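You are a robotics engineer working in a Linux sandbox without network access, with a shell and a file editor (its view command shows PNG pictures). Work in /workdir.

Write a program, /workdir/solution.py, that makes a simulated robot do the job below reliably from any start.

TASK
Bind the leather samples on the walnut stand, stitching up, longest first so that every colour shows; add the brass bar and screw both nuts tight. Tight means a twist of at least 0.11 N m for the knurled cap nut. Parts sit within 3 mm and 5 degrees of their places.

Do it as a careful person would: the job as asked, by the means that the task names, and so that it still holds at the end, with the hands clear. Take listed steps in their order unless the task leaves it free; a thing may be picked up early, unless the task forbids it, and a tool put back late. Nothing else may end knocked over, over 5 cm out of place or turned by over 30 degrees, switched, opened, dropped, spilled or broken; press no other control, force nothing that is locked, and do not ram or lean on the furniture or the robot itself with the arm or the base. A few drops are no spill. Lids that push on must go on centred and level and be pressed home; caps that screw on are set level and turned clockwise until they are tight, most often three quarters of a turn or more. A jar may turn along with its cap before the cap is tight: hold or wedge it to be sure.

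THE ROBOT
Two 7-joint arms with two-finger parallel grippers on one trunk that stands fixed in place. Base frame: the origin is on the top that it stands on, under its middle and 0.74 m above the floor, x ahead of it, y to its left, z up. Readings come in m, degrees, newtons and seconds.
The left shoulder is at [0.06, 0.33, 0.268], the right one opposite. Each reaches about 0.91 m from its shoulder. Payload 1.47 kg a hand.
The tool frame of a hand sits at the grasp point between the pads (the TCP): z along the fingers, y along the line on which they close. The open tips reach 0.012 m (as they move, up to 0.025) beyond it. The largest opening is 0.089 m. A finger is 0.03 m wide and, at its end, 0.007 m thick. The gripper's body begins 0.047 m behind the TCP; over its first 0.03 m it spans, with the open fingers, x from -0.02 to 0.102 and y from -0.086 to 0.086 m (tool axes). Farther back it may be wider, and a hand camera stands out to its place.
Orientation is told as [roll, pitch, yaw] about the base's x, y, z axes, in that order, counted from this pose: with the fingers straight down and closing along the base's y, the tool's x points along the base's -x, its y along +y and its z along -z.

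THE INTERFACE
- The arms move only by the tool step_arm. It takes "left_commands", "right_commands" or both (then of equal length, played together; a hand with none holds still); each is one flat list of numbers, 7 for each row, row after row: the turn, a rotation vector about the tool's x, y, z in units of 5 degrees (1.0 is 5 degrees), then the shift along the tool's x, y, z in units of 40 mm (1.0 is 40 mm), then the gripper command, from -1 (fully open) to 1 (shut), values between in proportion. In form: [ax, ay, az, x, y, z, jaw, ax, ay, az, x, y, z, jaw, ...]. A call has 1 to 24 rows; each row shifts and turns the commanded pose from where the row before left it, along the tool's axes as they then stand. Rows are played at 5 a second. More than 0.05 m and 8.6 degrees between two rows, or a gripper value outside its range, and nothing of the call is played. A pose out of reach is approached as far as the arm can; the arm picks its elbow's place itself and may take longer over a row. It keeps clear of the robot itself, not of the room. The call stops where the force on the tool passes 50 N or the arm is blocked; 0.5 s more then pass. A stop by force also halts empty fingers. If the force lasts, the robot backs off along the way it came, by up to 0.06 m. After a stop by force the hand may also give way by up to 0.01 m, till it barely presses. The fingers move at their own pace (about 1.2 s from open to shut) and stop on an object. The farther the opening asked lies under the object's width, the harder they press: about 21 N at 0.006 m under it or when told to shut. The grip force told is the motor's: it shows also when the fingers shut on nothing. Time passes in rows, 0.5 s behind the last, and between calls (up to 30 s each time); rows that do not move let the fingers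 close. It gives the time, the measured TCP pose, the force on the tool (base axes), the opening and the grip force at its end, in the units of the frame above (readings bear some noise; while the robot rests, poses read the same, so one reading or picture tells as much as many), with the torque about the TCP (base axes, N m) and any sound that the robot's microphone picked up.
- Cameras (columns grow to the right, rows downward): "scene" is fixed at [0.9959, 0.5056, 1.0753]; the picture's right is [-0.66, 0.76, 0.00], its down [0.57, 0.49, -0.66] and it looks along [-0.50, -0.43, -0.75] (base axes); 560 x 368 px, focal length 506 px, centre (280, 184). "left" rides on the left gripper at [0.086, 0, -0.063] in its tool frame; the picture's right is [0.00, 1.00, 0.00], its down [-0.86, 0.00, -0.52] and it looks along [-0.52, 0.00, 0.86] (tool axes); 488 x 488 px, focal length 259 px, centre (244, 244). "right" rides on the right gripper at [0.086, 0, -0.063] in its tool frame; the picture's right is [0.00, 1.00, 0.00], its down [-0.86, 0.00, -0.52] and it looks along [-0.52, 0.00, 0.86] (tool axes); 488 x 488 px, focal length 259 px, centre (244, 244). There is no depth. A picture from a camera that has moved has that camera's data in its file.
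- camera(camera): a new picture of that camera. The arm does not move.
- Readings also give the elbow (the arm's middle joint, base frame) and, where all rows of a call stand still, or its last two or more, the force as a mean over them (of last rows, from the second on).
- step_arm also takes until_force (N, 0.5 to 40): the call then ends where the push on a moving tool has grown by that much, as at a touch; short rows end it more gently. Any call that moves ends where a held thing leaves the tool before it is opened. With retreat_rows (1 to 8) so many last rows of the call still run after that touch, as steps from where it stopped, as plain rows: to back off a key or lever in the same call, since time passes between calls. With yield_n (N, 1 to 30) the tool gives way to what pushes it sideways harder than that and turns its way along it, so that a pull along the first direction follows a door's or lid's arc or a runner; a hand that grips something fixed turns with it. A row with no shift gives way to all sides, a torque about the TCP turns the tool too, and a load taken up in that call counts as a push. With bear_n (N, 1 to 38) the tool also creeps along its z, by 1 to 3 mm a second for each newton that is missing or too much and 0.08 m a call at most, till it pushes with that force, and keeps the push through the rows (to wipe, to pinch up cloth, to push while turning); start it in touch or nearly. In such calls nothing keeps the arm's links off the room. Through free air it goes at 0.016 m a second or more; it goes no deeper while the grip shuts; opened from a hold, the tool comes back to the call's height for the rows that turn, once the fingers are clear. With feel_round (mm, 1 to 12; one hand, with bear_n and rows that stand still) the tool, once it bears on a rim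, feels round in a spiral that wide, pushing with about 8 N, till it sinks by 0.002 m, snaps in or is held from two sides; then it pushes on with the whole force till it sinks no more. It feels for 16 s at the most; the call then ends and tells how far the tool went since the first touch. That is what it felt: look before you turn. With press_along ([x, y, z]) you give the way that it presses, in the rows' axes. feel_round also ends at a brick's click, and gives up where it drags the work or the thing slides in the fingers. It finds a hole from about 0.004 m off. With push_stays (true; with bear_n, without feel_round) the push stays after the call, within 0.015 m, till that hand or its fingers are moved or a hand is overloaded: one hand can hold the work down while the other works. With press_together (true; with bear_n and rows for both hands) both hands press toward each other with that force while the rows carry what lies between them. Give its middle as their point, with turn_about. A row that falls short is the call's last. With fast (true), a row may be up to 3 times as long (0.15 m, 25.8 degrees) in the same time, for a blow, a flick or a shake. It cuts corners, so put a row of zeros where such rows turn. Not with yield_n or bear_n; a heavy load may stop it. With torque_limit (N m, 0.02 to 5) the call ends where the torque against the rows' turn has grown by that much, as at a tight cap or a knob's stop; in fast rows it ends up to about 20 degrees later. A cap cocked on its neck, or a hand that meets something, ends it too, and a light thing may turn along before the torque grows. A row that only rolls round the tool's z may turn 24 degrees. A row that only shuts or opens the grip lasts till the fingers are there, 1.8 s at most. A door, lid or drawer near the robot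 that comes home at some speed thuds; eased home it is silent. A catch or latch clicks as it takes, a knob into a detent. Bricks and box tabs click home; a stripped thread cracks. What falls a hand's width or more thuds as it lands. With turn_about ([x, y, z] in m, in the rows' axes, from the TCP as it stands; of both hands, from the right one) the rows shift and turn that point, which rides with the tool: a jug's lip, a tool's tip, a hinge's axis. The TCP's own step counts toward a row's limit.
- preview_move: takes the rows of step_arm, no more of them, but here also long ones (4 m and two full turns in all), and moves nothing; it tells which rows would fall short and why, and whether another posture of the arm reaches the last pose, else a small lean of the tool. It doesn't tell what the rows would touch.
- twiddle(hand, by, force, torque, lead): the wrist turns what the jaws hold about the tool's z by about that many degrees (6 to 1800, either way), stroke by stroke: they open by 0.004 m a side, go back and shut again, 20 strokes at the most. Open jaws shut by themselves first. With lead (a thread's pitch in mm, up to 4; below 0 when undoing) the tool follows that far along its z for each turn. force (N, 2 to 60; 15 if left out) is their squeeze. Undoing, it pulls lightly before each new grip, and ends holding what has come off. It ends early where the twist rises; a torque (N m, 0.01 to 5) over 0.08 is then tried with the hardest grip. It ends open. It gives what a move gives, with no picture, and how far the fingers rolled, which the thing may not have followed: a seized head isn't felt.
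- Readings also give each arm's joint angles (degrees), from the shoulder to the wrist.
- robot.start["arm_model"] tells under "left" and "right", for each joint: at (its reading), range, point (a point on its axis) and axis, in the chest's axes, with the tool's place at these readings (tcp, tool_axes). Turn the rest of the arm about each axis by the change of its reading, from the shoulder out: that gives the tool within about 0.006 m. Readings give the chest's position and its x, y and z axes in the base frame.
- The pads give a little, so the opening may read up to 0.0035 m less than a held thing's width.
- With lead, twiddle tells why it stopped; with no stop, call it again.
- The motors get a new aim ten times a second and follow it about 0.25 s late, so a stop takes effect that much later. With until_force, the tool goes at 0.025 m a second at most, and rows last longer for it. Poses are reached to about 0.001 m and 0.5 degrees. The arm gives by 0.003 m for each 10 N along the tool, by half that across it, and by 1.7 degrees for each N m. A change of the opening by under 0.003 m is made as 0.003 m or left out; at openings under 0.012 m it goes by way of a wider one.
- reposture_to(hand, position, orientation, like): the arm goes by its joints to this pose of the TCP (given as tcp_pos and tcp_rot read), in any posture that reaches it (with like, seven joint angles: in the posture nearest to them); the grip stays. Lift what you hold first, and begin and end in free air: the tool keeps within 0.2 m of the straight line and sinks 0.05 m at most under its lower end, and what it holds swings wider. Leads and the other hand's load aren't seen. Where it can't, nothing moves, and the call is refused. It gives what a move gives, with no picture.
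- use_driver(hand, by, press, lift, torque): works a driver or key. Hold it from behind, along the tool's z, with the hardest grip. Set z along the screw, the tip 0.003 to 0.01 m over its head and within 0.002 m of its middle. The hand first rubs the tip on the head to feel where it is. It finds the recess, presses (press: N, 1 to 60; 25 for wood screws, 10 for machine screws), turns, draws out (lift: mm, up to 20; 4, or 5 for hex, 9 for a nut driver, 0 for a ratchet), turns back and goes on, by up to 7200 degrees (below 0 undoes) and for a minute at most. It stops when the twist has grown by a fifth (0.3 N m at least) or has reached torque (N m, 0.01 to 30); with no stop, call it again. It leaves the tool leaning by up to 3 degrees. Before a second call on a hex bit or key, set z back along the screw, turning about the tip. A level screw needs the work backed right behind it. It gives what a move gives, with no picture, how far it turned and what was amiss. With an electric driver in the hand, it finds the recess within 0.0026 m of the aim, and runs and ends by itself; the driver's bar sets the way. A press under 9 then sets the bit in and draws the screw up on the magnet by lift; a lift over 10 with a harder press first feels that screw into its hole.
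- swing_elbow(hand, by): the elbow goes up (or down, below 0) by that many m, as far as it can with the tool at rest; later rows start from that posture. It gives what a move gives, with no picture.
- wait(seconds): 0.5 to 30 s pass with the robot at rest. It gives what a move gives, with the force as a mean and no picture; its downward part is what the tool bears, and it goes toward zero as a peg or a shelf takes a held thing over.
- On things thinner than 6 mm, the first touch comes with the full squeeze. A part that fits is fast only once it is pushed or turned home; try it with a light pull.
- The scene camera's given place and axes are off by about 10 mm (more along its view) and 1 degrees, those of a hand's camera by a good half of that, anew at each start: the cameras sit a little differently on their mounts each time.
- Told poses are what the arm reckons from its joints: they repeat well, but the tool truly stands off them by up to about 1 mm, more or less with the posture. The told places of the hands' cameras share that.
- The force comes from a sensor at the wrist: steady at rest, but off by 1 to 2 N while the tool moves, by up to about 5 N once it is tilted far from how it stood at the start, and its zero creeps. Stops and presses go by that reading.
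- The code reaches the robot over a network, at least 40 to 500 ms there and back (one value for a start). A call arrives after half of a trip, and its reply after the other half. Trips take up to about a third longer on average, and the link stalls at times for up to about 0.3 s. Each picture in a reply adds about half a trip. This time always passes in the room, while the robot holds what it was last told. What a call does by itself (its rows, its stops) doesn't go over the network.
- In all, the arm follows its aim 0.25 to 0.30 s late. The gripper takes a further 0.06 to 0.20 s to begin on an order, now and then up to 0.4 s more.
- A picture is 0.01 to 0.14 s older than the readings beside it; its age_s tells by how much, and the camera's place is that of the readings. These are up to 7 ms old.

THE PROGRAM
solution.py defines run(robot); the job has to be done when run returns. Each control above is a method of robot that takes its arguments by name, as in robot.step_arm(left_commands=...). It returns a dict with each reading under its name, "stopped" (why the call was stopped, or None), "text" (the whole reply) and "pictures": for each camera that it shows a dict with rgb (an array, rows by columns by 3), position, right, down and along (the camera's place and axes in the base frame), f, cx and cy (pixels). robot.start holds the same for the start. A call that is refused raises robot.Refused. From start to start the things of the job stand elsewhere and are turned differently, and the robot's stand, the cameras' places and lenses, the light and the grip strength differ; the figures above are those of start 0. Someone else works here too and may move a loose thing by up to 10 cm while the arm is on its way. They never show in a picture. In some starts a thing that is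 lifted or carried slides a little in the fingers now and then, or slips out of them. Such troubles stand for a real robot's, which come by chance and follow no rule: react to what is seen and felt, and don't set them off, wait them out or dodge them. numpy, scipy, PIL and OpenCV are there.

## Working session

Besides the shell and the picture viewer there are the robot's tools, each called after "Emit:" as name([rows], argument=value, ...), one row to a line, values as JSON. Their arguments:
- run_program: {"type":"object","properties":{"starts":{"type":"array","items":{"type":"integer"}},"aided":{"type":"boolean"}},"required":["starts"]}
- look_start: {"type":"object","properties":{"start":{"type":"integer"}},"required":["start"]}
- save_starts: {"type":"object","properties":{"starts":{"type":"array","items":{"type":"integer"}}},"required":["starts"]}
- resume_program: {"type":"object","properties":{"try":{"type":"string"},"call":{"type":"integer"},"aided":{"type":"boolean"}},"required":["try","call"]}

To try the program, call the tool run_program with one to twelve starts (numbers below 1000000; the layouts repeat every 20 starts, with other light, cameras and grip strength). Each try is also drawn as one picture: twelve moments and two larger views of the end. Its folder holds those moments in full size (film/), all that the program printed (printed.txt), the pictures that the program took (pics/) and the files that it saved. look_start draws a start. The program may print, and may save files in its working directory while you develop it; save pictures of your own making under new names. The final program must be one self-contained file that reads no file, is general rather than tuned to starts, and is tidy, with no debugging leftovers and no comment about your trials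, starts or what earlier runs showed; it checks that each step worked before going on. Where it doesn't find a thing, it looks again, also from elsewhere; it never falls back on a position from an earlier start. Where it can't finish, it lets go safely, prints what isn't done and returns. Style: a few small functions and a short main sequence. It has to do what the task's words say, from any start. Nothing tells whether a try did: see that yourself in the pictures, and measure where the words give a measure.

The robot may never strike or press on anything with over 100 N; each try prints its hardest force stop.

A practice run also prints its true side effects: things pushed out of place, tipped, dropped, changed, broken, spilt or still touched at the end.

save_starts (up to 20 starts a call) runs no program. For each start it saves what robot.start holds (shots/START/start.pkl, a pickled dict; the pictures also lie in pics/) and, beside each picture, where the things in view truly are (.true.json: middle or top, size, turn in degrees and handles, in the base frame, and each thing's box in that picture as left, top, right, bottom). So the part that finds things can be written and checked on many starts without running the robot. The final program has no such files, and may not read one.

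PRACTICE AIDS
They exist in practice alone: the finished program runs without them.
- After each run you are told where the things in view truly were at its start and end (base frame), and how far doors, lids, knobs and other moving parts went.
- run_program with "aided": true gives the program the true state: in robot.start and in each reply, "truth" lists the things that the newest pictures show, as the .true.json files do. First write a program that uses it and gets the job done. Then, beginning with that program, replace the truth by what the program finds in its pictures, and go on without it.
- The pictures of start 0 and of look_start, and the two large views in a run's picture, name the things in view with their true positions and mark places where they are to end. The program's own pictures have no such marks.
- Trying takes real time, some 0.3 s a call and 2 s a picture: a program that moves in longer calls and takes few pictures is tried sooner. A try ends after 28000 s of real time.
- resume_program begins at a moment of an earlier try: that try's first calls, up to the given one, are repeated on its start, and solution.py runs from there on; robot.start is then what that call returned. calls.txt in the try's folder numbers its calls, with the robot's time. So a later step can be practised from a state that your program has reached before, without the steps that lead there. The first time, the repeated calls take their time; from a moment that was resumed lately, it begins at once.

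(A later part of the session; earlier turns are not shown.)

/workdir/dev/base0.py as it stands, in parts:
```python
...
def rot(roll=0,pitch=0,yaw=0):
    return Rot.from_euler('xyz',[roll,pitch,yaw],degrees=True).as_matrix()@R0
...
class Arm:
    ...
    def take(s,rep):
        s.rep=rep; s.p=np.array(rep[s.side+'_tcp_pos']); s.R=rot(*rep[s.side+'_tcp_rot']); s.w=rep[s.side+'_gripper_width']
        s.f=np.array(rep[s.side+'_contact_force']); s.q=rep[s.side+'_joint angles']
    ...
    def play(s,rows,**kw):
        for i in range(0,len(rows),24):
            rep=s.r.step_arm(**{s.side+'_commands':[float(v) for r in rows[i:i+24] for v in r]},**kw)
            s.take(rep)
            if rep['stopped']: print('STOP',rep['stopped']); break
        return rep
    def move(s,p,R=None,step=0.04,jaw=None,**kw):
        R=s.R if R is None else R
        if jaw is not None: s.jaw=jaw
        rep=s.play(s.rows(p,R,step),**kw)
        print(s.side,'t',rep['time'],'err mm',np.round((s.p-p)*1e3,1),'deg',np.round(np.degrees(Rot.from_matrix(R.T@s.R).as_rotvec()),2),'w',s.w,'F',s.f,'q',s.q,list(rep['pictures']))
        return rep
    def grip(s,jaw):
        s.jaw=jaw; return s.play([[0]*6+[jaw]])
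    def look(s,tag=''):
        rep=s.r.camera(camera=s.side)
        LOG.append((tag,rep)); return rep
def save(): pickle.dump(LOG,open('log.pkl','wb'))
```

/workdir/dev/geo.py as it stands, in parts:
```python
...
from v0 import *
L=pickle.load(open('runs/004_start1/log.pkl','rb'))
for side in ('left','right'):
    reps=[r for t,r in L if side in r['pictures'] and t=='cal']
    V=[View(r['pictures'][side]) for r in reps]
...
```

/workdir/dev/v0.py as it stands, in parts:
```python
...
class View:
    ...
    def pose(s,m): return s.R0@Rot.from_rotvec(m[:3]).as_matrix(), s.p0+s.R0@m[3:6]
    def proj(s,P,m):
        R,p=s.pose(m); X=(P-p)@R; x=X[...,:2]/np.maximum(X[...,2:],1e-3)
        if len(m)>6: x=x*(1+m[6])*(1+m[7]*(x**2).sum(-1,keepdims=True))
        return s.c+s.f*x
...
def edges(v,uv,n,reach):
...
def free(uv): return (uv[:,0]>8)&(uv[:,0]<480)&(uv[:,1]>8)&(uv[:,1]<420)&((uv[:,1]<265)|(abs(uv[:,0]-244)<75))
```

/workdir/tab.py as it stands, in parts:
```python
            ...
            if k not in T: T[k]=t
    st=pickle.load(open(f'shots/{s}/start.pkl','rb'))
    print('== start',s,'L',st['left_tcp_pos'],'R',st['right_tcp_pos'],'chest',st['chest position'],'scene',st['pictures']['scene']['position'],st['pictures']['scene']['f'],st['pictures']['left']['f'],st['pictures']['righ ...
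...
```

```bash
cd /workdir; cat > dev/geo2.py <<'E'
import sys; sys.path.insert(0,'dev')
from v0 import *
L=pickle.load(open('runs/004_start1/log.pkl','rb'))
side='left'
reps=[r for t,r in L if side in r['pictures']]
V=[View(r['pictures'][side]) for r in reps]; m0=np.load('dev/m_left.npy'); m0[6:]=0; m0[3:6]=[.0022,.0084,-.004]
S={}
for r in reps:
    for t in r['truth']:
        if 'leather' in t['name'] and t['name'][:3] in('bla','bro','gre','cre','red','pin') and t['name'][:5]!='green': S[t['name']]=t
        if 'stand' in t['name']: st=t
S=list(S.values()); n=len(S); nv=len(V)
names='f k1 w hs hi hr z sx sy sa sw sl sz px ps pr tr tz tipr'.split()
g=np.array([0,0,.027,.018,.014,.0034,.021,*st['centre'][:2],np.radians(st['yaw']-90),.045,.095,.018,-.063,.018,.0025,.0026,.087,.002])
ng=len(g)
x=np.r_[g,np.ravel([[*t['centre'][:2],np.radians(t['yaw']-90),t['size'][1]] for t in S]),np.zeros(6*nv)]; x0=x.copy()
def M(x,i): return np.r_[m0[:6]+x[ng+4*n+6*i:][:6],x[:2]]
def tf(P,N,a,cx,cy):
    R=Rot.from_rotvec([0,0,a]).as_matrix(); return np.array(P)@R.T+[cx,cy,0],np.array(N,float)@R.T
def model(x,j,cam):
    P=[];T=[];ok=[]
    if j<n:
        w,hs,hi,hr,z=x[2:7]; cx,cy,a,Ln=x[ng+4*j:][:4]; c=Rot.from_rotvec([0,0,-a]).apply(cam-[cx,cy,0])
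        for sg in(-1,1):
            for th in np.linspace(0,2*np.pi,12,endpoint=False): P.append([-Ln/2+hi+hr*np.cos(th),sg*hs+hr*np.sin(th),z]);T.append([-np.sin(th),np.cos(th),0]);ok.append(1)
            for u in np.linspace(-Ln/2+.008,Ln/2-.008,10): P.append([u,sg*w,z]);T.append([1,0,0]);ok.append(c[1]*sg<w)
            for u in np.linspace(-.019,.019,7): P.append([sg*Ln/2,u,z]);T.append([0,1,0]);ok.append(c[0]*sg<Ln/2)
    else:
        cx,cy,a,sw,sl,sz,px,ps,pr,tr,tz,tipr=x[7:19]; c=Rot.from_rotvec([0,0,-a]).apply(cam-[cx,cy,0])
        for sg in(-1,1):
            for u in np.linspace(-.088,.088,24): P.append([u,sg*sw,sz]);T.append([1,0,0]);ok.append(c[1]*sg<sw)
            for u in np.linspace(-.04,.04,12): P.append([sg*sl,u,sz]);T.append([0,1,0]);ok.append(c[0]*sg<sl)
            for u in np.linspace(-.088,.088,24): P.append([u,sg*sw,0]);T.append([1,0,0]);ok.append(c[1]*sg>sw+.02)
            for u in np.linspace(-.04,.04,12): P.append([sg*sl,u,0]);T.append([0,1,0]);ok.append(c[0]*sg>sl+.02)
            d=c[:2]-[px,sg*ps]; d/=np.linalg.norm(d); s=np.array([-d[1],d[0]])
            for k in(-1,1):
                for z in np.linspace(.03,.073,14): P.append([*([px,sg*ps]+k*s*pr),z]);T.append([0,0,1]);ok.append(1)
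                for z in np.linspace(.079,.085,4): P.append([*([px,sg*ps]+k*s*tr),z]);T.append([0,0,1]);ok.append(1)
            for th in np.linspace(-.5,.5,5):
                e=-d*np.cos(th)+s*np.sin(th); P.append([*([px,sg*ps]+e*tipr),tz]);T.append([-e[1],e[0],0]);ok.append(1)
    P,T=tf(P,T,a,cx,cy); return P,T,np.array(ok,bool)
for it,reach in enumerate((5,4,3,2,2,1.5,1.5)):
    obs=[]
    for j in range(n+1):
        for i,v in enumerate(V):
            m=M(x,i); P,T,vis=model(x,j,v.pose(m)[1])
            uv=v.proj(P,m); t=v.proj(P+T*1e-4,m)-uv; t/=np.linalg.norm(t,axis=1,keepdims=True)+1e-12; nn=t[:,::-1]*[1,-1]
            k=free(uv)&vis&(np.linalg.norm(P-v.p0,axis=1)<0.3)
            if k.sum()<3: continue
            e,ok,b=edges(v,uv[k],nn[k],reach); obs.append((j,i,np.where(k)[0][ok],e[ok],nn[k][ok]))
    from scipy.sparse import lil_matrix
    def res(y):
        o=[((V[i].proj(model(y,j,V[i].pose(M(y,i))[1])[0][idx],M(y,i))-e)*nn).sum(1) for j,i,idx,e,nn in obs]
        return np.concatenate(o+[y[ng+4*n:]/np.tile([.003]*3+[.0007]*3,nv)*0.5,(y[[3,18]]-[.018,.002])*1e5])
    N=len(res(x)); J=lil_matrix((N,len(x))); k=0
    for j,i,idx,e,nn in obs:
        cols=[0,1]+(list(range(2,7))+list(range(ng+4*j,ng+4*j+4)) if j<n else list(range(7,ng)))+list(range(ng+4*n+6*i,ng+4*n+6*i+6))
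        for c in cols: J[k:k+len(idx),c]=1
        k+=len(idx)
    for c in list(range(ng+4*n,len(x)))+[3,18]: J[k,c]=1;k+=1
    from scipy.optimize._numdiff import approx_derivative
    for _ in range(3):
        r=res(x); A=approx_derivative(res,x,method='2-point',abs_step=1e-6,sparsity=J).toarray(); w=1/np.sqrt(1+(r/(reach*.2))**2); w[-6*nv-2:]=1
        x=x-np.linalg.lstsq(A*w[:,None],r*w,rcond=None)[0]
    print(np.median(abs(r)),{a:round(b*1e3,2) for a,b in zip(names,x[:ng].tolist())}) if it>4 else 0
print(np.round(x[ng+4*n:].reshape(-1,6)*([57.3]*3+[1e3]*3),2))
print(np.round((x[ng:ng+4*n]-x0[ng:ng+4*n]).reshape(-1,4)*[1e3,1e3,57.3,1e3],2))
out=[]
for i in (9,10,12):
    v=V[i]; m=M(x,i); im=cv2.resize(v.rgb,None,fx=2,fy=2,interpolation=cv2.INTER_CUBIC)
    P,T,vis=model(x,n,v.pose(m)[1])
    for u in v.proj(P[vis],m): cv2.circle(im,(int(u[0]*2+1),int(u[1]*2+1)),1,(0,255,0),-1)
    out.append(im[50:700,200:720])
cv2.imwrite('m.png',np.hstack(out)[...,::-1])
E
time python3 dev/geo2.py
```

```text
0.21409791184382182 {'f': 4.57, 'k1': 3.86, 'w': 27.18, 'hs': 18.0, 'hi': 13.92, 'hr': 3.31, 'z': 18.49, 'sx': 310.97, 'sy': 63.12, 'sa': 6.99, 'sw': 44.92, 'sl': 95.3, 'sz': 16.04, 'px': -65.02, 'ps': 18.01, 'pr': 2.19, 'tr': 2.35, 'tz': 85.82, 'tipr': 2.0}
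0.2158983347161098 {'f': 4.4, 'k1': 3.65, 'w': 27.18, 'hs': 18.0, 'hi': 13.93, 'hr': 3.3, 'z': 18.51, 'sx': 310.97, 'sy': 63.13, 'sa': 6.56, 'sw': 44.92, 'sl': 95.3, 'sz': 16.07, 'px': -65.29, 'ps': 18.11, 'pr': 2.43, 'tr': 2.58, 'tz': 85.94, 'tipr': 2.0}
[[-0.05  0.11  0.08  0.18 -0.84 -0.04]
 [-0.19  0.23  0.02  0.23 -0.33  0.77]
 [-0.15  0.19  0.02  0.52 -1.64  0.35]
 [-0.08 -0.07  0.01  0.26 -0.17  0.67]
 [-0.1  -0.04  0.01 -0.7  -0.61  0.44]
 [-0.12  0.    0.05 -1.07 -1.04 -0.15]
 [-0.11  0.05  0.05 -0.66  0.21  0.18]
 [-0.18 -0.04  0.03  1.22 -0.39  0.06]
 [-0.03  0.16  0.12  0.72 -1.24 -0.13]
 [-0.11  0.08  0.09 -0.07 -1.22  0.26]
 [ 0.03 -0.03  0.01 -0.07 -1.49 -0.39]
 [-0.03 -0.04 -0.1  -0.07 -1.17  0.03]
 [-0.11  0.   -0.02 -0.96 -1.84 -0.51]
 [-0.22 -0.14  0.13 -0.2  -0.93  0.69]
 [-0.16 -0.1   0.08 -0.69 -1.89 -0.35]]
[[ 4.80000000e-01  2.31000000e+00 -1.40000000e-01  3.90000000e-01]
 [-5.40000000e-01 -3.20000000e-01 -3.00000000e-02  7.60000000e-01]
 [ 6.40000000e-01  1.84000000e+00 -2.90000000e-01  5.60000000e-01]
 [ 1.32000000e+00  1.37000000e+00 -1.70000000e-01  4.40000000e-01]
 [ 3.65925826e+07  2.31189490e+06  1.90000000e-01  7.33149138e+07]
 [ 2.19000000e+00  2.09000000e+00 -3.00000000e-02  2.50000000e-01]]
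real	0m9.996s
user	0m12.357s
sys	0m0.143s
```

View /workdir/m.png

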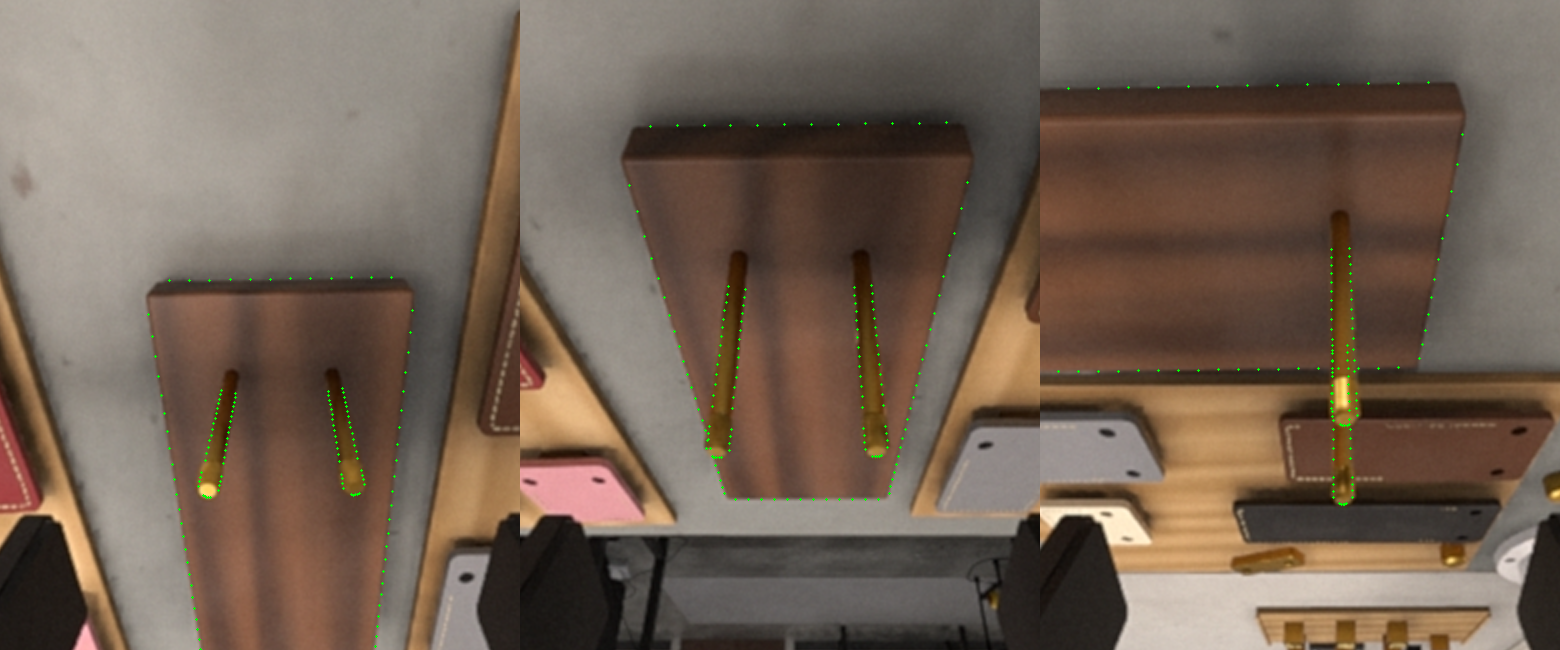

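```bash
cd /workdir; cat > dev/dist.py <<'E'
import sys; sys.path.insert(0,'dev')
from v0 import *
for s in range(20):
    st=pickle.load(open(f'shots/{s}/start.pkl','rb'))
    v=View(st['pictures']['right']); g=v.img.mean(2)
    uv=v.proj(np.array([[0.51,-0.33,0]]),np.zeros(6))[0]
    if not 15<uv[1]<270: continue
    a=max(int(uv[1])-25,2); col=g[a:a+50,200:290].mean(1); r=a+np.argmin(np.diff(col))
    U=np.arange(6,482,3.); P=np.c_[U,np.full(len(U),r+.5)]; n=np.tile([0,1.],(len(U),1))
    for reach in(7,2,1.5):
        e,ok,b=edges(v,P,n,reach); x=(e[:,0]-243.5)/258.7
        f=least_squares(lambda c:(np.polyval(c,x)-e[:,1])[ok],[0,0,r],loss='cauchy',f_scale=.2); P[:,1]=np.polyval(f.x,x)
    print(s,r,'k1 est',round(f.x[0]/(r-243.5),4),'med',np.median(abs(f.fun)).round(3),ok.mean().round(2), 'noise',np.std(v.rgb[r-25:r-8,100:140].astype(float)-cv2.blur(v.rgb.astype(float),(5,5))[r-25:r-8,100:140]).round(2), v.rgb[r-15:r-5,100:140].mean((0,1)).round())
E
python3 dev/dist.py
```

```text
0 119 k1 est -0.0036 med 0.054 1.0 noise 0.8 [148. 159. 160.]
1 115 k1 est -0.0016 med 0.075 1.0 noise 1.12 [191. 189. 181.]
2 113 k1 est -0.0007 med 0.085 1.0 noise 0.72 [184. 187. 183.]
3 117 k1 est -0.0031 med 0.062 1.0 noise 1.59 [175. 178. 169.]
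4 122 k1 est -0.0008 med 0.063 0.99 noise 0.77 [142. 145. 138.]
5 132 k1 est -0.003 med 0.075 1.0 noise 0.63 [200. 204. 199.]
6 120 k1 est -0.0027 med 0.087 1.0 noise 1.58 [163. 161. 156.]
7 213 k1 est -0.0022 med 0.05 0.99 noise 0.82 [141. 153. 151.]
8 130 k1 est -0.0028 med 0.043 1.0 noise 0.74 [176. 168. 154.]
10 130 k1 est -0.0018 med 0.065 1.0 noise 0.75 [140. 143. 138.]
11 127 k1 est -0.0011 med 0.067 1.0 noise 1.23 [151. 158. 155.]
12 209 k1 est -0.009 med 0.052 0.96 noise 1.6 [191. 172. 154.]
13 126 k1 est 0.0005 med 0.05 1.0 noise 0.93 [206. 206. 201.]
14 210 k1 est -0.0012 med 0.084 0.97 noise 1.27 [122. 129. 123.]
15 205 k1 est -0.0006 med 0.082 0.99 noise 0.8 [155. 140. 126.]
16 197 k1 est -0.0029 med 0.064 0.98 noise 0.69 [122. 125. 116.]
17 209 k1 est -0.0037 med 0.076 1.0 noise 1.31 [145. 154. 151.]
18 210 k1 est -0.004 med 0.075 0.99 noise 2.03 [144. 144. 136.]
19 204 k1 est -0.0047 med 0.063 1.0 noise 0.93 [163. 172. 166.]
```

```bash
cd /workdir; cat dev/base0.py > solution.py; cat >> solution.py <<'E'
def prev(A,p,R):
    rv=Rot.from_matrix(A.R.T@R).as_rotvec(); d=A.R.T@(np.array(p)-A.p)
    rep=A.r.preview_move(**{A.side+'_commands':[float(v) for v in [*np.degrees(rv)/5,*d/0.04,-1]]})
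    print('PREVIEW',A.side,p,{k:v for k,v in rep.items() if k not in('truth','text')}); print(rep['text'][:900])
def run(robot):
    L=Arm(robot,'left'); R=Arm(robot,'right')
    L.move([0.36,0.0,0.30],rot())
    # right camera looks at the left gripper from the side
    R.move([0.45,-0.30,0.30]); R.move([0.36,-0.16,0.27],rot(0,-50,90)); R.look('side')
    R.move([0.33,-0.11,0.24]); R.look('side')
    L.move([0.36,0.0,0.30],rot(0,0,90),jaw=-0.44); L.grip(-0.44); R.look('front')
    R.move([0.36,-0.16,0.27]); R.look('front')
    R.move([0.40,-0.30,0.30],rot()); L.move([0.36,0.2,0.30],rot(),jaw=-1)
    prev(L,[0.162,0.309,0.04],rot()); prev(L,[0.177,0.392,0.04],rot(0,20,200)); prev(L,[0.0,0.05,0.1],rot(0,0,0));prev(L,[0.3,0.1,0.1],rot(0,0,0))
    prev(R,[0.017,0.256,0.04],rot(0,0,90)); prev(R,[0.054,0.087,0.04],rot(0,0,180));prev(R,[0.0,0.0,0.2],rot(0,0,90))
    L.move([0.25,0.1,0.25],rot(0,0,170)); L.look('back')
    L.move([0.25,0.1,0.25],rot(0,0,130)); L.look('back')
    L.move([0.22,-0.15,0.2],rot(0,0,220)); L.look('back')
    L.move([0.22,-0.2,0.2],rot(0,0,270)); L.look('daub')
    L.move([0.3,0.1,0.25],rot(0,0,120));L.move([0.36,0.31,0.25],rot(0,0,0))
    L.move([0.36,0.31,0.06],rot(0,0,0))
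    for j in (-1,-0.3,0.5,1):
        L.grip(j); L.look('fing')
        rep=L.move([0.36,0.31,0.01],step=0.004,until_force=4); print(rep['text'][-400:] if j==-1 else '', L.p)
        rep=L.play([[0]*6+[j]]*3); print('rest',L.p,L.f)
        rep=L.play([[0,0,0,0,0,-0.5,j]]); print('up20',L.p,L.f)
    save()
E
```

```text
(no output)
```

Emit:
run_program(starts=[8])

```text
start 8: the program ran to its end; ended at 71 s after 51 calls; force stops 0; side effects: none; picture: runs/005_start8/film.png
truly, at the start (base frame, m): walnut sample stand middle [0.288, 0.046, 0.044], turned 87.0 degrees; black leather sample middle [0.243, 0.243, 0.019], turned 86.0 degrees; red leather sample middle [0.226, -0.094, 0.019], turned 89.0 degrees; blue leather sample middle [0.219, -0.258, 0.019], turned 89.0 degrees; brown leather sample middle [0.221, 0.162, 0.019], turned 86.0 degrees; green leather sample middle [0.209, -0.176, 0.019], turned 89.0 degrees; orange leather sample middle [0.373, -0.177, 0.019], turned 89.0 degrees; grey leather sample middle [0.384, 0.152, 0.019], turned 86.0 degrees; yellow leather sample middle [0.381, -0.259, 0.019], turned 89.0 degrees; pink leather sample middle [0.388, -0.095, 0.019], turned 89.0 degrees; cream leather sample middle [0.403, 0.233, 0.019], turned 86.0 degrees; brass binding bar middle [0.09, 0.164, 0.004], turned 49.0 degrees; knurled cap nut middle [0.177, 0.392, 0.007], turned 111.0 degrees; knurled cap nut middle [0.443, 0.34, 0.015], turned -131.0 degrees; short divider middle [0.391, -0.328, 0.025], turned -180.0 degrees; short divider middle [0.391, -0.37, 0.025], turned -180.0 degrees
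truly, at the end (base frame, m): walnut sample stand middle [0.288, 0.046, 0.044], turned 87.0 degrees; black leather sample middle [0.244, 0.243, 0.019], turned 86.0 degrees; red leather sample middle [0.226, -0.094, 0.019], turned 89.0 degrees; blue leather sample middle [0.219, -0.258, 0.019], turned 89.0 degrees; brown leather sample middle [0.223, 0.162, 0.019], turned 86.0 degrees; green leather sample middle [0.209, -0.176, 0.019], turned 89.0 degrees; orange leather sample middle [0.373, -0.177, 0.019], turned 89.0 degrees; grey leather sample middle [0.386, 0.152, 0.019], turned 86.0 degrees; yellow leather sample middle [0.381, -0.259, 0.019], turned 89.0 degrees; pink leather sample middle [0.388, -0.095, 0.019], turned 89.0 degrees; cream leather sample middle [0.405, 0.233, 0.019], turned 86.0 degrees; brass binding bar middle [0.09, 0.164, 0.004], turned 49.0 degrees; knurled cap nut middle [0.444, 0.339, 0.015], turned -131.0 degrees; sample board middle [0.312, 0.239, 0.008], turned 86.0 degrees; letter a type middle [0.287, 0.523, 0.02], turned 90.0 degrees; letter w type middle [0.233, 0.523, 0.02], turned 90.0 degrees
5] q [41.9, 21.0, 36.6, 98.9, -14.0, 64.9, 172.6] []
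left t 40.2 err mm [ 0.5  0.2 -0.9] deg [ 0.   0.1 -0.1] w 0.0888 F [-0.1  0.   0. ] q [32.4, -28.3, 9.7, 139.7, 5.0, 68.2, -20.8] []
left t 44.3 err mm [-0.3  0.7  0.1] deg [ 0.1  0.2 -0.1] w 0.0888 F [0.  0.3 0.2] q [46.3, -42.9, -33.8, 143.1, -22.7, 75.9, -153.9] []
left t 46.1 err mm [-0.3 -0.7 -0.6] deg [-0.2  0.2 -0.1] w 0.0888 F [0.4 0.1 0.2] q [51.2, -18.6, -52.5, 161.5, -27.7, 33.4, -155.9] []
STOP stopped in row 12 (left hand): the force on the tool changed by as much as was asked; the commanded pose now lies on the row's line, as far along as the tool got
left t 50.5 err mm [-0.1 -0.2 10.1] deg [0.1 0.1 0. ] w 0.0888 F [-0.5  0.8  2. ] q [61.2, -5.9, -61.0, 163.2, -15.2, 20.3, -165.4] []
-51.2, 126.1, -44.9, 100.4, -129.5]
right_elbow: [0.1021, -0.5749, 0.4309]
left joints allow a turn about the tool's z of: [40.0, -350.0]
chest position: [0.0, 0.0001, 0.268]
chest axes: [[1.0, 0.0, 0.0], [0.0, 1.0, 0.0], [0.0, 0.0, 1.0]]
stopped in row 12 (left hand): the force on the tool changed by as much as was asked; the commanded pose now lies on the row's line, as far along as the tool got [0.3599 0.3098 0.0201]
rest [0.3599 0.3098 0.02  ] [0.2 0.3 1.7]
up20 [0.3599 0.3087 0.0404] [0.  0.4 0. ]
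STOP stopped in row 5 (left hand): the force on the tool changed by as much as was asked; the commanded pose now lies on the row's line, as far along as the tool got
left t 56.1 err mm [ 0.2 -0.5 19.7] deg [0. 0. 0.] w 0.058 F [0.1 0.5 1. ] q [57.8, -9.5, -58.7, 162.8, -21.0, 23.4, -161.1] []
 [0.3602 0.3095 0.0297]
rest [0.3601 0.3094 0.0297] [0.3 0.5 0.9]
up20 [0.3594 0.3093 0.0497] [0.  0.3 0.3]
STOP stopped in row 6 (left hand): the force on the tool changed by as much as was asked; the commanded pose now lies on the row's line, as far along as the tool got
left t 62.1 err mm [ 0.2 -0.5 23.3] deg [-0.   0.1  0. ] w 0.0221 F [-0.3  0.4  1.3] q [56.7, -10.7, -57.8, 162.7, -22.5, 24.7, -160.1] []
 [0.3602 0.3095 0.0333]
rest [0.3602 0.3094 0.0333] [-0.3  0.4  0.9]
up20 [0.3592 0.3101 0.0535] [0.2 0.2 0.3]
STOP stopped in row 7 (left hand): the force on the tool changed by as much as was asked; the commanded pose now lies on the row's line, as far along as the tool got
left t 68.1 err mm [-0.5  0.  22.4] deg [-0.1  0.1  0. ] w 0.0 F [-0.1  0.9  1.7] q [56.6, -10.6, -57.9, 162.8, -22.5, 24.4, -160.2] []
 [0.3595 0.31   0.0324]
rest [0.3597 0.3097 0.0324] [-0.2 -0.1  0.7]
up20 [0.36   0.3099 0.0527] [0.  0.1 0.2]
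```

```bash
cd /workdir; sed -n 1,45p runs/005_start8/printed.txt | grep -v "^right t" | cut -c1-520 | head -48; python3 - <<'E'
import pickle,cv2,numpy as np
L=pickle.load(open('runs/005_start8/log.pkl','rb'))
ims=[list(r['pictures'].values())[0]['rgb'] for t,r in L]
print([t for t,r in L])
sel=[0,1,2,4,5,7]
W=np.vstack([np.hstack([ims[i] for i in sel[:3]]),np.hstack([ims[i] for i in sel[3:]])])
cv2.imwrite('m.png',W[...,::-1])
E
```

```text
left t 1.5 err mm [ 0.2 -0.6 -0.4] deg [0.  0.1 0. ] w 0.0888 F [-0.2  0.4  0.2] q [57.2, -6.3, -9.0, 112.0, -0.9, 74.3, -131.5] []
left t 11.3 err mm [ 0.2  0.4 -0.3] deg [ 0.1  0.1 -0.1] w 0.0641 F [-0.2  0.2  0.3] q [50.8, -6.6, -3.0, 112.3, -0.4, 74.1, -41.9] []
left t 20.1 err mm [-0.2  0.4 -0.3] deg [-0.2 -0.2  0.3] w 0.0888 F [ 0.1 -0.2  0. ] q [56.1, -33.9, -25.0, 132.6, -14.1, 79.0, -142.7] []
PREVIEW left [0.162, 0.309, 0.04] {'stopped': None, 'left hand would fall short': "row 1 (row 1: the arm would meet the robot's body; short by 0.105 m and 0.0 degrees; no clear posture reaches the last pose from here)", 'pictures': {}}
left hand would fall short: row 1 (row 1: the arm would meet the robot's body; short by 0.105 m and 0.0 degrees; no clear posture reaches the last pose from here)
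PREVIEW left [0.177, 0.392, 0.04] {'stopped': None, 'left hand would fall short': 'row 1 (row 1: joint 2, 7 at its end (1 is at the shoulder); short by 0.17 m and 73.0 degrees; no clear posture reaches the last pose from here; it does with the tool turned by [-26.0, 13.0, -7.0] degrees about the base axes)', 'pictures': {}}
left hand would fall short: row 1 (row 1: joint 2, 7 at its end (1 is at the shoulder); short by 0.17 m and 73.0 degrees; no clear posture reaches the last pose from here; it does with the tool turned by [-26.0, 13.0, -7.0] degrees about the base axes)
PREVIEW left [0.0, 0.05, 0.1] {'stopped': None, 'left hand would fall short': "row 1 (row 1: the arm would meet the robot's body; short by 0.038 m and 0.0 degrees; no clear posture reaches the last pose from here)", 'pictures': {}}
left hand would fall short: row 1 (row 1: the arm would meet the robot's body; short by 0.038 m and 0.0 degrees; no clear posture reaches the last pose from here)
PREVIEW left [0.3, 0.1, 0.1] {'stopped': None, 'every row is in reach': '', 'pictures': {}}
every row is in reach
PREVIEW right [0.017, 0.256, 0.04] {'stopped': None, 'right hand would fall short': 'row 1 (row 1: the arm would meet the other arm; short by 0.062 m and 8.0 degrees; no clear posture reaches the last pose from here)', 'pictures': {}}
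right hand would fall short: row 1 (row 1: the arm would meet the other arm; short by 0.062 m and 8.0 degrees; no clear posture reaches the last pose from here)
PREVIEW right [0.054, 0.087, 0.04] {'stopped': None, 'right hand would fall short': "row 1 (row 1: the arm would meet the robot's body; short by 0.015 m and 5.0 degrees; no clear posture reaches the last pose from here; it does with the tool turned by [-21.0, 21.0, 0.0] degrees about the base axes)", 'pictures': {}}
right hand would fall short: row 1 (row 1: the arm would meet the robot's body; short by 0.015 m and 5.0 degrees; no clear posture reaches the last pose from here; it does with the tool turned by [-21.0, 21.0, 0.0] degrees about the base axes)
PREVIEW right [0.0, 0.0, 0.2] {'stopped': None, 'right hand would fall short': "row 1 (row 1: the arm would meet the robot's body; short by 0.062 m and 11.0 degrees; no clear posture reaches the last pose from here)", 'pictures': {}}
right hand would fall short: row 1 (row 1: the arm would meet the robot's body; short by 0.062 m and 11.0 degrees; no clear posture reaches the last pose from here)
left t 26.8 err mm [ 0.7 -0.8  0.9] deg [ 0.1 -0.3 -0.3] w 0.0888 F [0.2 0.4 0.2] q [24.7, -37.6, 20.9, 143.9, 13.3, 72.6, 27.7] []
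left t 29.0 err mm [-0.4  0.1 -0.1] deg [0.1 0.3 0.3] w 0.0888 F [-0.1  0.1  0. ] q [34.2, -36.7, 13.4, 144.8, 8.4, 71.0, -8.0] []
left t 32.6 err mm [ 1.1 -0.9  0.1] deg [-0.  -0.3 -0.4] w 0.0888 F [-0.2  0.1  0.3] q [28.3, 11.9, 46.0, 111.2, -9.5, 60.7, 118.8] []
left t 35.0 err mm [-0.4  0.1  0.1] deg [-0.2  0.4  0.1] w 0.0888 F [-0.2  0.4  0.5] q [41.9, 21.0, 36.6, 98.9, -14.0, 64.9, 172.6] []
left t 40.2 err mm [ 0.5  0.2 -0.9] deg [ 0.   0.1 -0.1] w 0.0888 F [-0.1  0.   0. ] q [32.4, -28.3, 9.7, 139.7, 5.0, 68.2, -20.8] []
left t 44.3 err mm [-0.3  0.7  0.1] deg [ 0.1  0.2 -0.1] w 0.0888 F [0.  0.3 0.2] q [46.3, -42.9, -33.8, 143.1, -22.7, 75.9, -153.9] []
left t 46.1 err mm [-0.3 -0.7 -0.6] deg [-0.2  0.2 -0.1] w 0.0888 F [0.4 0.1 0.2] q [51.2, -18.6, -52.5, 161.5, -27.7, 33.4, -155.9] []
STOP stopped in row 12 (left hand): the force on the tool changed by as much as was asked; the commanded pose now lies on the row's line, as far along as the tool got
left t 50.5 err mm [-0.1 -0.2 10.1] deg [0.1 0.1 0. ] w 0.0888 F [-0.5  0.8  2. ] q [61.2, -5.9, -61.0, 163.2, -15.2, 20.3, -165.4] []
-51.2, 126.1, -44.9, 100.4, -129.5]
right_elbow: [0.1021, -0.5749, 0.4309]
left joints allow a turn about the tool's z of: [40.0, -350.0]
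chest position: [0.0, 0.0001, 0.268]
chest axes: [[1.0, 0.0, 0.0], [0.0, 1.0, 0.0], [0.0, 0.0, 1.0]]
stopped in row 12 (left hand): the force on the tool changed by as much as was asked; the commanded pose now lies on the row's line, as far along as the tool got [0.3599 0.3098 0.0201]
rest [0.3599 0.3098 0.02  ] [0.2 0.3 1.7]
up20 [0.3599 0.3087 0.0404] [0.  0.4 0. ]
STOP stopped in row 5 (left hand): the force on the tool changed by as much as was asked; the commanded pose now lies on the row's line, as far along as the tool got
left t 56.1 err mm [ 0.2 -0.5 19.7] deg [0. 0. 0.] w 0.058 F [0.1 0.5 1. ] q [57.8, -9.5, -58.7, 162.8, -21.0, 23.4, -161.1] []
 [0.3602 0.3095 0.0297]
rest [0.3601 0.3094 0.0297] [0.3 0.5 0.9]
up20 [0.3594 0.3093 0.0497] [0.  0.3 0.3]
STOP stopped in row 6 (left hand): the force on the tool changed by as much as was asked; the commanded pose now lies on the row's line, as far along as the tool got
['side', 'side', 'front', 'front', 'back', 'back', 'back', 'daub', 'fing', 'fing', 'fing', 'fing']
```

View /workdir/m.png

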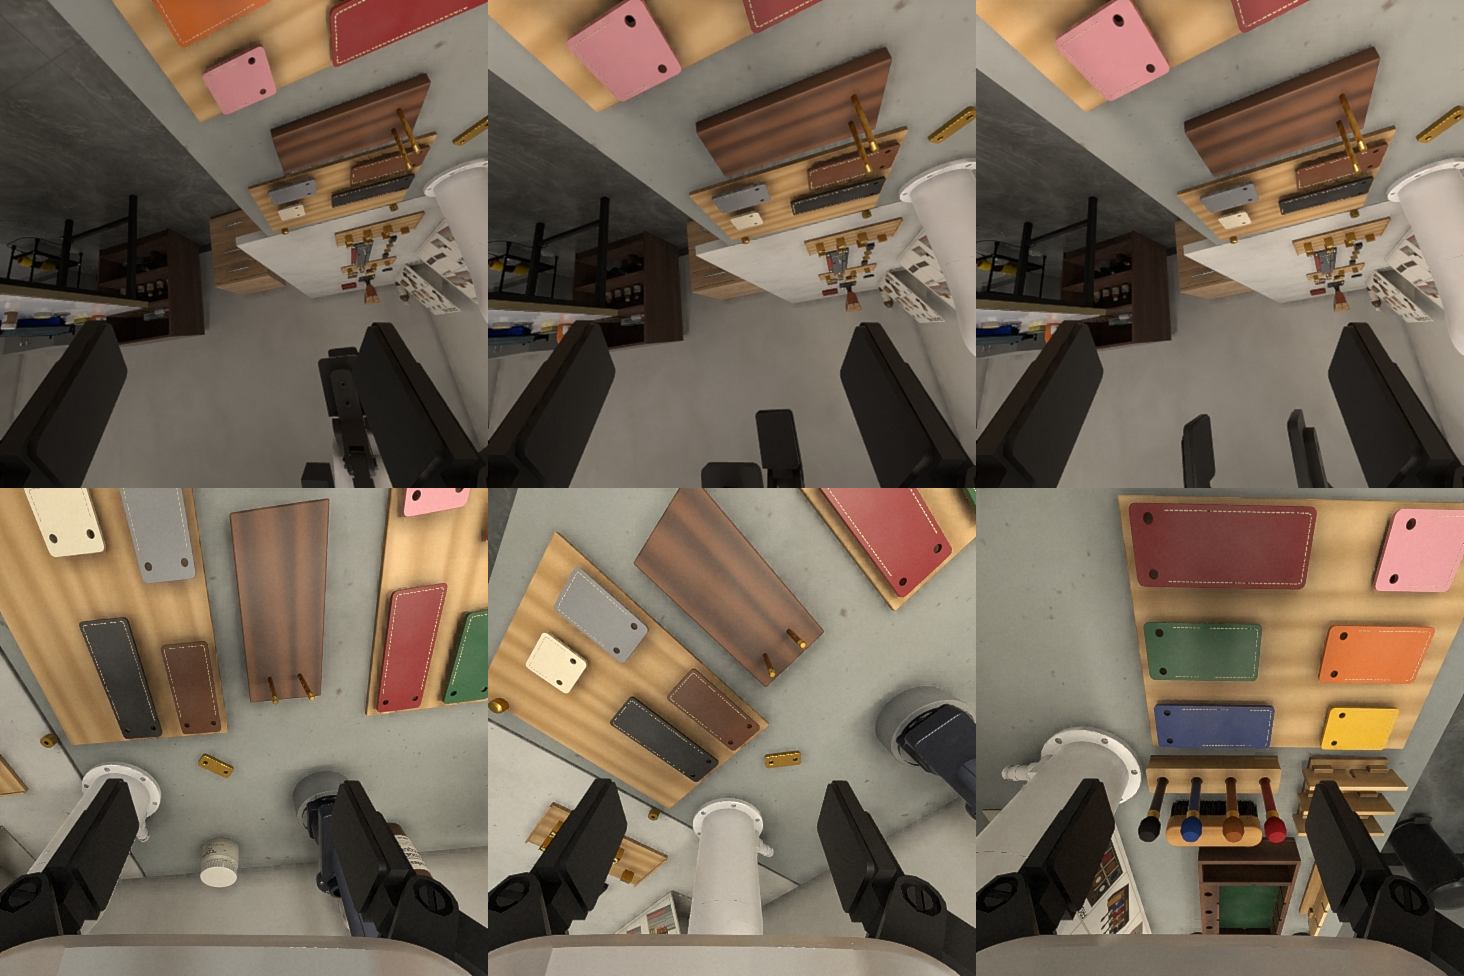

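```bash
cd /workdir; python3 - <<'E'
import pickle,cv2,numpy as np
L=pickle.load(open('runs/005_start8/log.pkl','rb'))
ims=[list(r['pictures'].values())[0]['rgb'] for t,r in L]
def z(im,cx,cy,h=60): 
    cx=min(max(cx,h),488-h); cy=min(max(cy,h),488-h)
    o=cv2.resize(im[cy-h:cy+h,cx-h:cx+h],(480,480),interpolation=cv2.INTER_CUBIC)
    return (255*(o/255.)**0.55).astype(np.uint8)
W=np.vstack([np.hstack([z(ims[8],100,360,80),z(ims[9],165,335,70),z(ims[10],240,335,70)]),np.hstack([z(ims[1],290,440,45),z(ims[2],270,440,90),z(ims[0],345,410,75)])])
cv2.imwrite('m.png',W[...,::-1])
E
```

```text
(no output)
```

View /workdir/m.png

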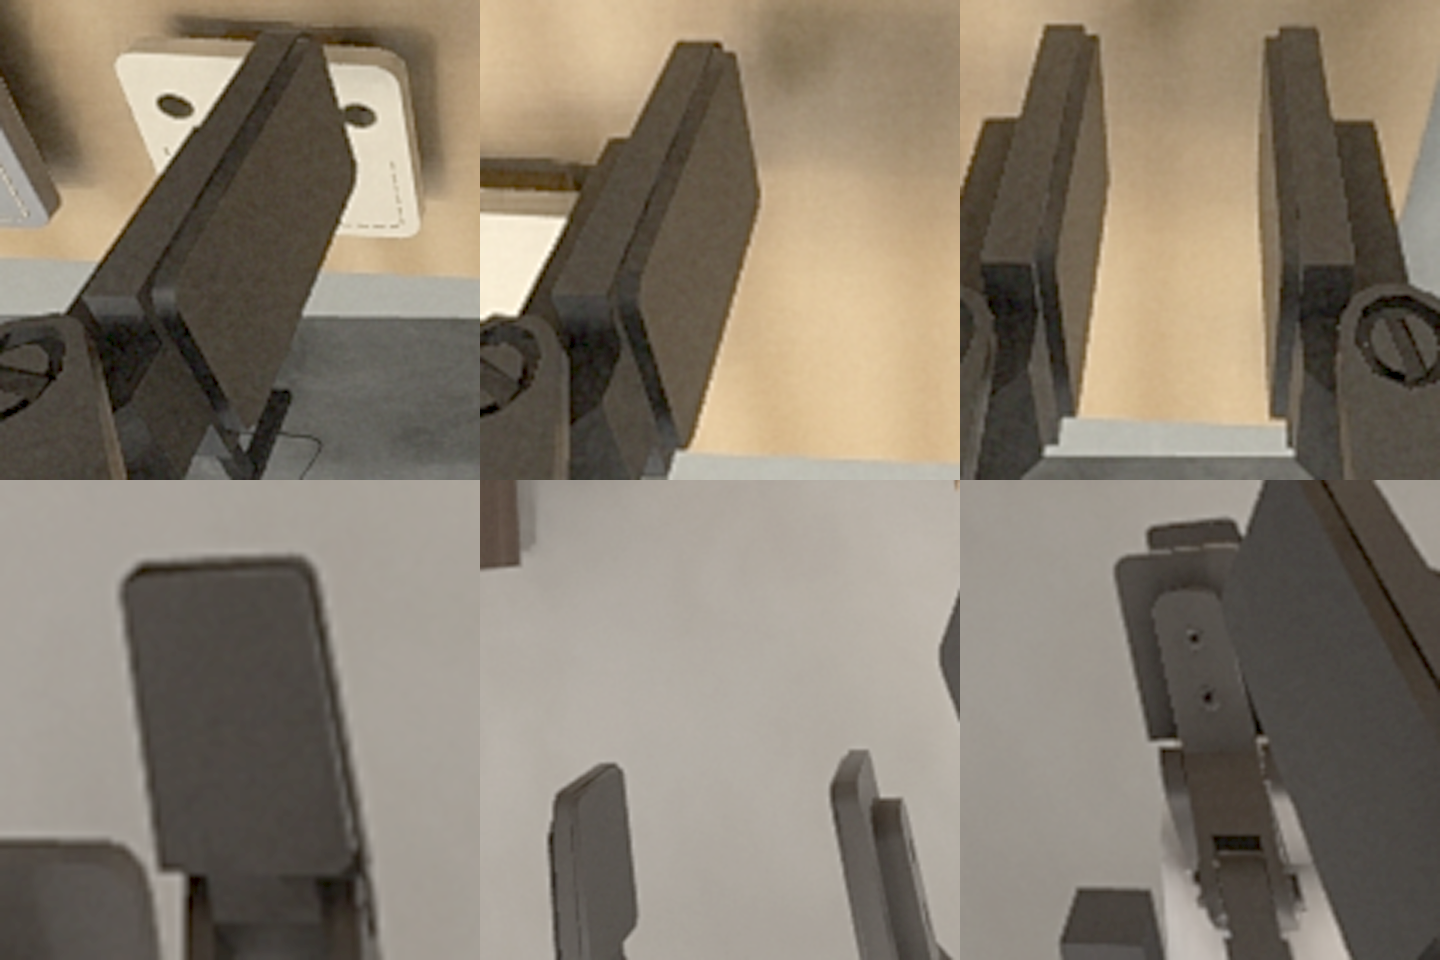

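```bash
cd /workdir; cat > dev/fing.py <<'E'
import sys; sys.path.insert(0,'dev')
from v0 import *
R0=np.diag([-1.,1,-1])
def reach(w): return 0.0122+np.sqrt(0.055**2-(0.03547-(0.0888-w)/2)**2)-0.04204
# nominal mount
M=[]
for s in range(20):
    st=pickle.load(open(f'shots/{s}/start.pkl','rb'))
    for side in('left','right'):
        v=View(st['pictures'][side]); Rt=Rot.from_euler('xyz',st[side+'_tcp_rot'],degrees=True).as_matrix()@R0
        M.append(np.r_[Rt.T@(v.p0-st[side+'_tcp_pos'])*1e3,Rot.from_matrix(Rt.T@v.R0).as_euler('zyx',degrees=True),st[side+'_gripper_width']*1e3])
print(np.round(np.mean(M,0),2),np.round(np.std(M,0),2))
Rm=Rot.from_euler('zyx',np.mean(M,0)[3:6],degrees=True).as_matrix(); pm=np.mean(M,0)[:3]/1e3
def finger(w,g):
    ax,ay,dx,cz,dy,br,bz=g; t=reach(w); P=[];T=[];K=[]
    for s in(-1,1):
        for z in np.linspace(.004,.011,6): P.append([ax,s*(w/2+ay),t-z]);T.append([0,0,1]);K.append(0)
        for y in np.linspace(.003,.0055,4): P.append([ax-br*(1-.68),s*(w/2+y),t-bz-br*(1-.73)]);T.append([0,1,0]);K.append(1)
        for x in np.linspace(-.009,.009,8): P.append([x,s*(w/2+dy),t-cz]);T.append([1,0,0]);K.append(2)
        for z in np.linspace(.007,.036,12): P.append([-dx,s*(w/2+dy),t-z]);T.append([0,0,1]);K.append(3)
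    return np.array(P),np.array(T,float),np.array(K)
sets=[]
for run,tags in(('003_start0',('jaw','cream')),('003_start2',('jaw','cream')),('005_start8',('fing',))):
    L=pickle.load(open(f'runs/{run}/log.pkl','rb')); vs=[]
    import re
    for t,r in L:
        if t in tags:
            w=float(re.search(r'left_gripper_width: (\S+)',r['text']).group(1))
            if w>0.02:
                v=View(r['pictures']['left']); v.R0=Rm; v.p0=pm; v.w=w; vs.append(v)
    sets.append(vs)
g=np.array([.016,.0065,.015,.001,0,.004,0]); x=np.r_[g,np.zeros(6*len(sets))]
for k,vs in enumerate(sets):
    best=None
    for a in np.arange(-.012,.0121,.0007):
      for b in np.arange(-.012,.0121,.0007):
        for c in np.arange(-.012,.0121,.003):
            v=vs[-1]; m=np.array([0,0,0,a,b,c])
            if not hasattr(v,'G'): v.G=np.hypot(*np.gradient(cv2.GaussianBlur(np.log(v.img.mean(2)+20),(0,0),1.2))); v.P=finger(v.w,g)[0]
            uv=np.clip(v.proj(v.P,m).round().astype(int),0,487); sc=v.G[uv[:,1],uv[:,0]].mean()
            if best is None or sc>best[0]: best=(sc,m)
    x[7+6*k:13+6*k]=best[1]
for reach_ in(4,3,2,1.5,1.5):
    obs=[]
    for k,vs in enumerate(sets):
        for v in vs:
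            m=x[7+6*k:13+6*k]; P,T,K=finger(v.w,x[:7]); uv=v.proj(P,m); t=v.proj(P+T*1e-4,m)-uv; t/=np.linalg.norm(t,axis=1,keepdims=True); n=t[:,::-1]*[1,-1]
            e,ok,b=edges(v,uv,n,reach_); ok&=b>20; obs.append((k,v,ok,e,n,K))
    def res(y): return np.concatenate([((v.proj(finger(v.w,y[:7])[0],y[7+6*k:13+6*k])-e)*n).sum(1)[ok] for k,v,ok,e,n,K in obs]+[(y[:7]-g)/np.array([.0005,.001,.0005,.001,.0005,.00001,.0003])*.3,(y[7:].reshape(-1,6)[:,:3]/.01*.3).ravel()])
    r=least_squares(res,x,loss='cauchy',f_scale=.3,x_scale=.001); x=r.x
print('g',np.round(x[:7]*1e3,2),'med',np.median(abs(r.fun)))
print(np.round(x[7:].reshape(-1,6)*([57.3]*3+[1e3]*3),2))
out=[]
for k,v,ok,e,n,K in obs:
    m=x[7+6*k:13+6*k]; uv=v.proj(finger(v.w,x[:7])[0],m); d=((uv-e)*n).sum(1); h=len(K)//2
    print(k,v.w,[[round(float(np.median(d[sl][(ok&(K==j))[sl]])),2) if (ok&(K==j))[sl].any() else None for j in range(4)] for sl in(slice(0,h),slice(h,None))])
    if k==2:
        im=cv2.resize(v.rgb,None,fx=3,fy=3,interpolation=cv2.INTER_CUBIC)
        for u in uv: cv2.circle(im,(int(u[0]*3+1.5),int(u[1]*3+1.5)),1,(0,255,0),-1)
        out.append(im[850:1200,200:1300])
cv2.imwrite('m.png',np.vstack(out)[...,::-1])
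E
time python3 dev/fing.py
```

```text
[ 8.630e+01  1.800e-01 -6.351e+01  9.002e+01 -3.113e+01  1.000e-02
  8.882e+01] [0.91 0.68 0.47 0.06 0.06 0.08 0.07]Traceback (most recent call last):
  File "/workdir/dev/fing.py", line 28, in <module>
    w=float(re.search(r'left_gripper_width: (\S+)',r['text']).group(1))
            ^^^^^^^^^^^^^^^^^^^^^^^^^^^^^^^^^^^^^^^^^^^^^^^^^^^^^^^
AttributeError: 'NoneType' object has no attribute 'group'

real	0m0.693s
user	0m0.644s
sys	0m0.118s
```

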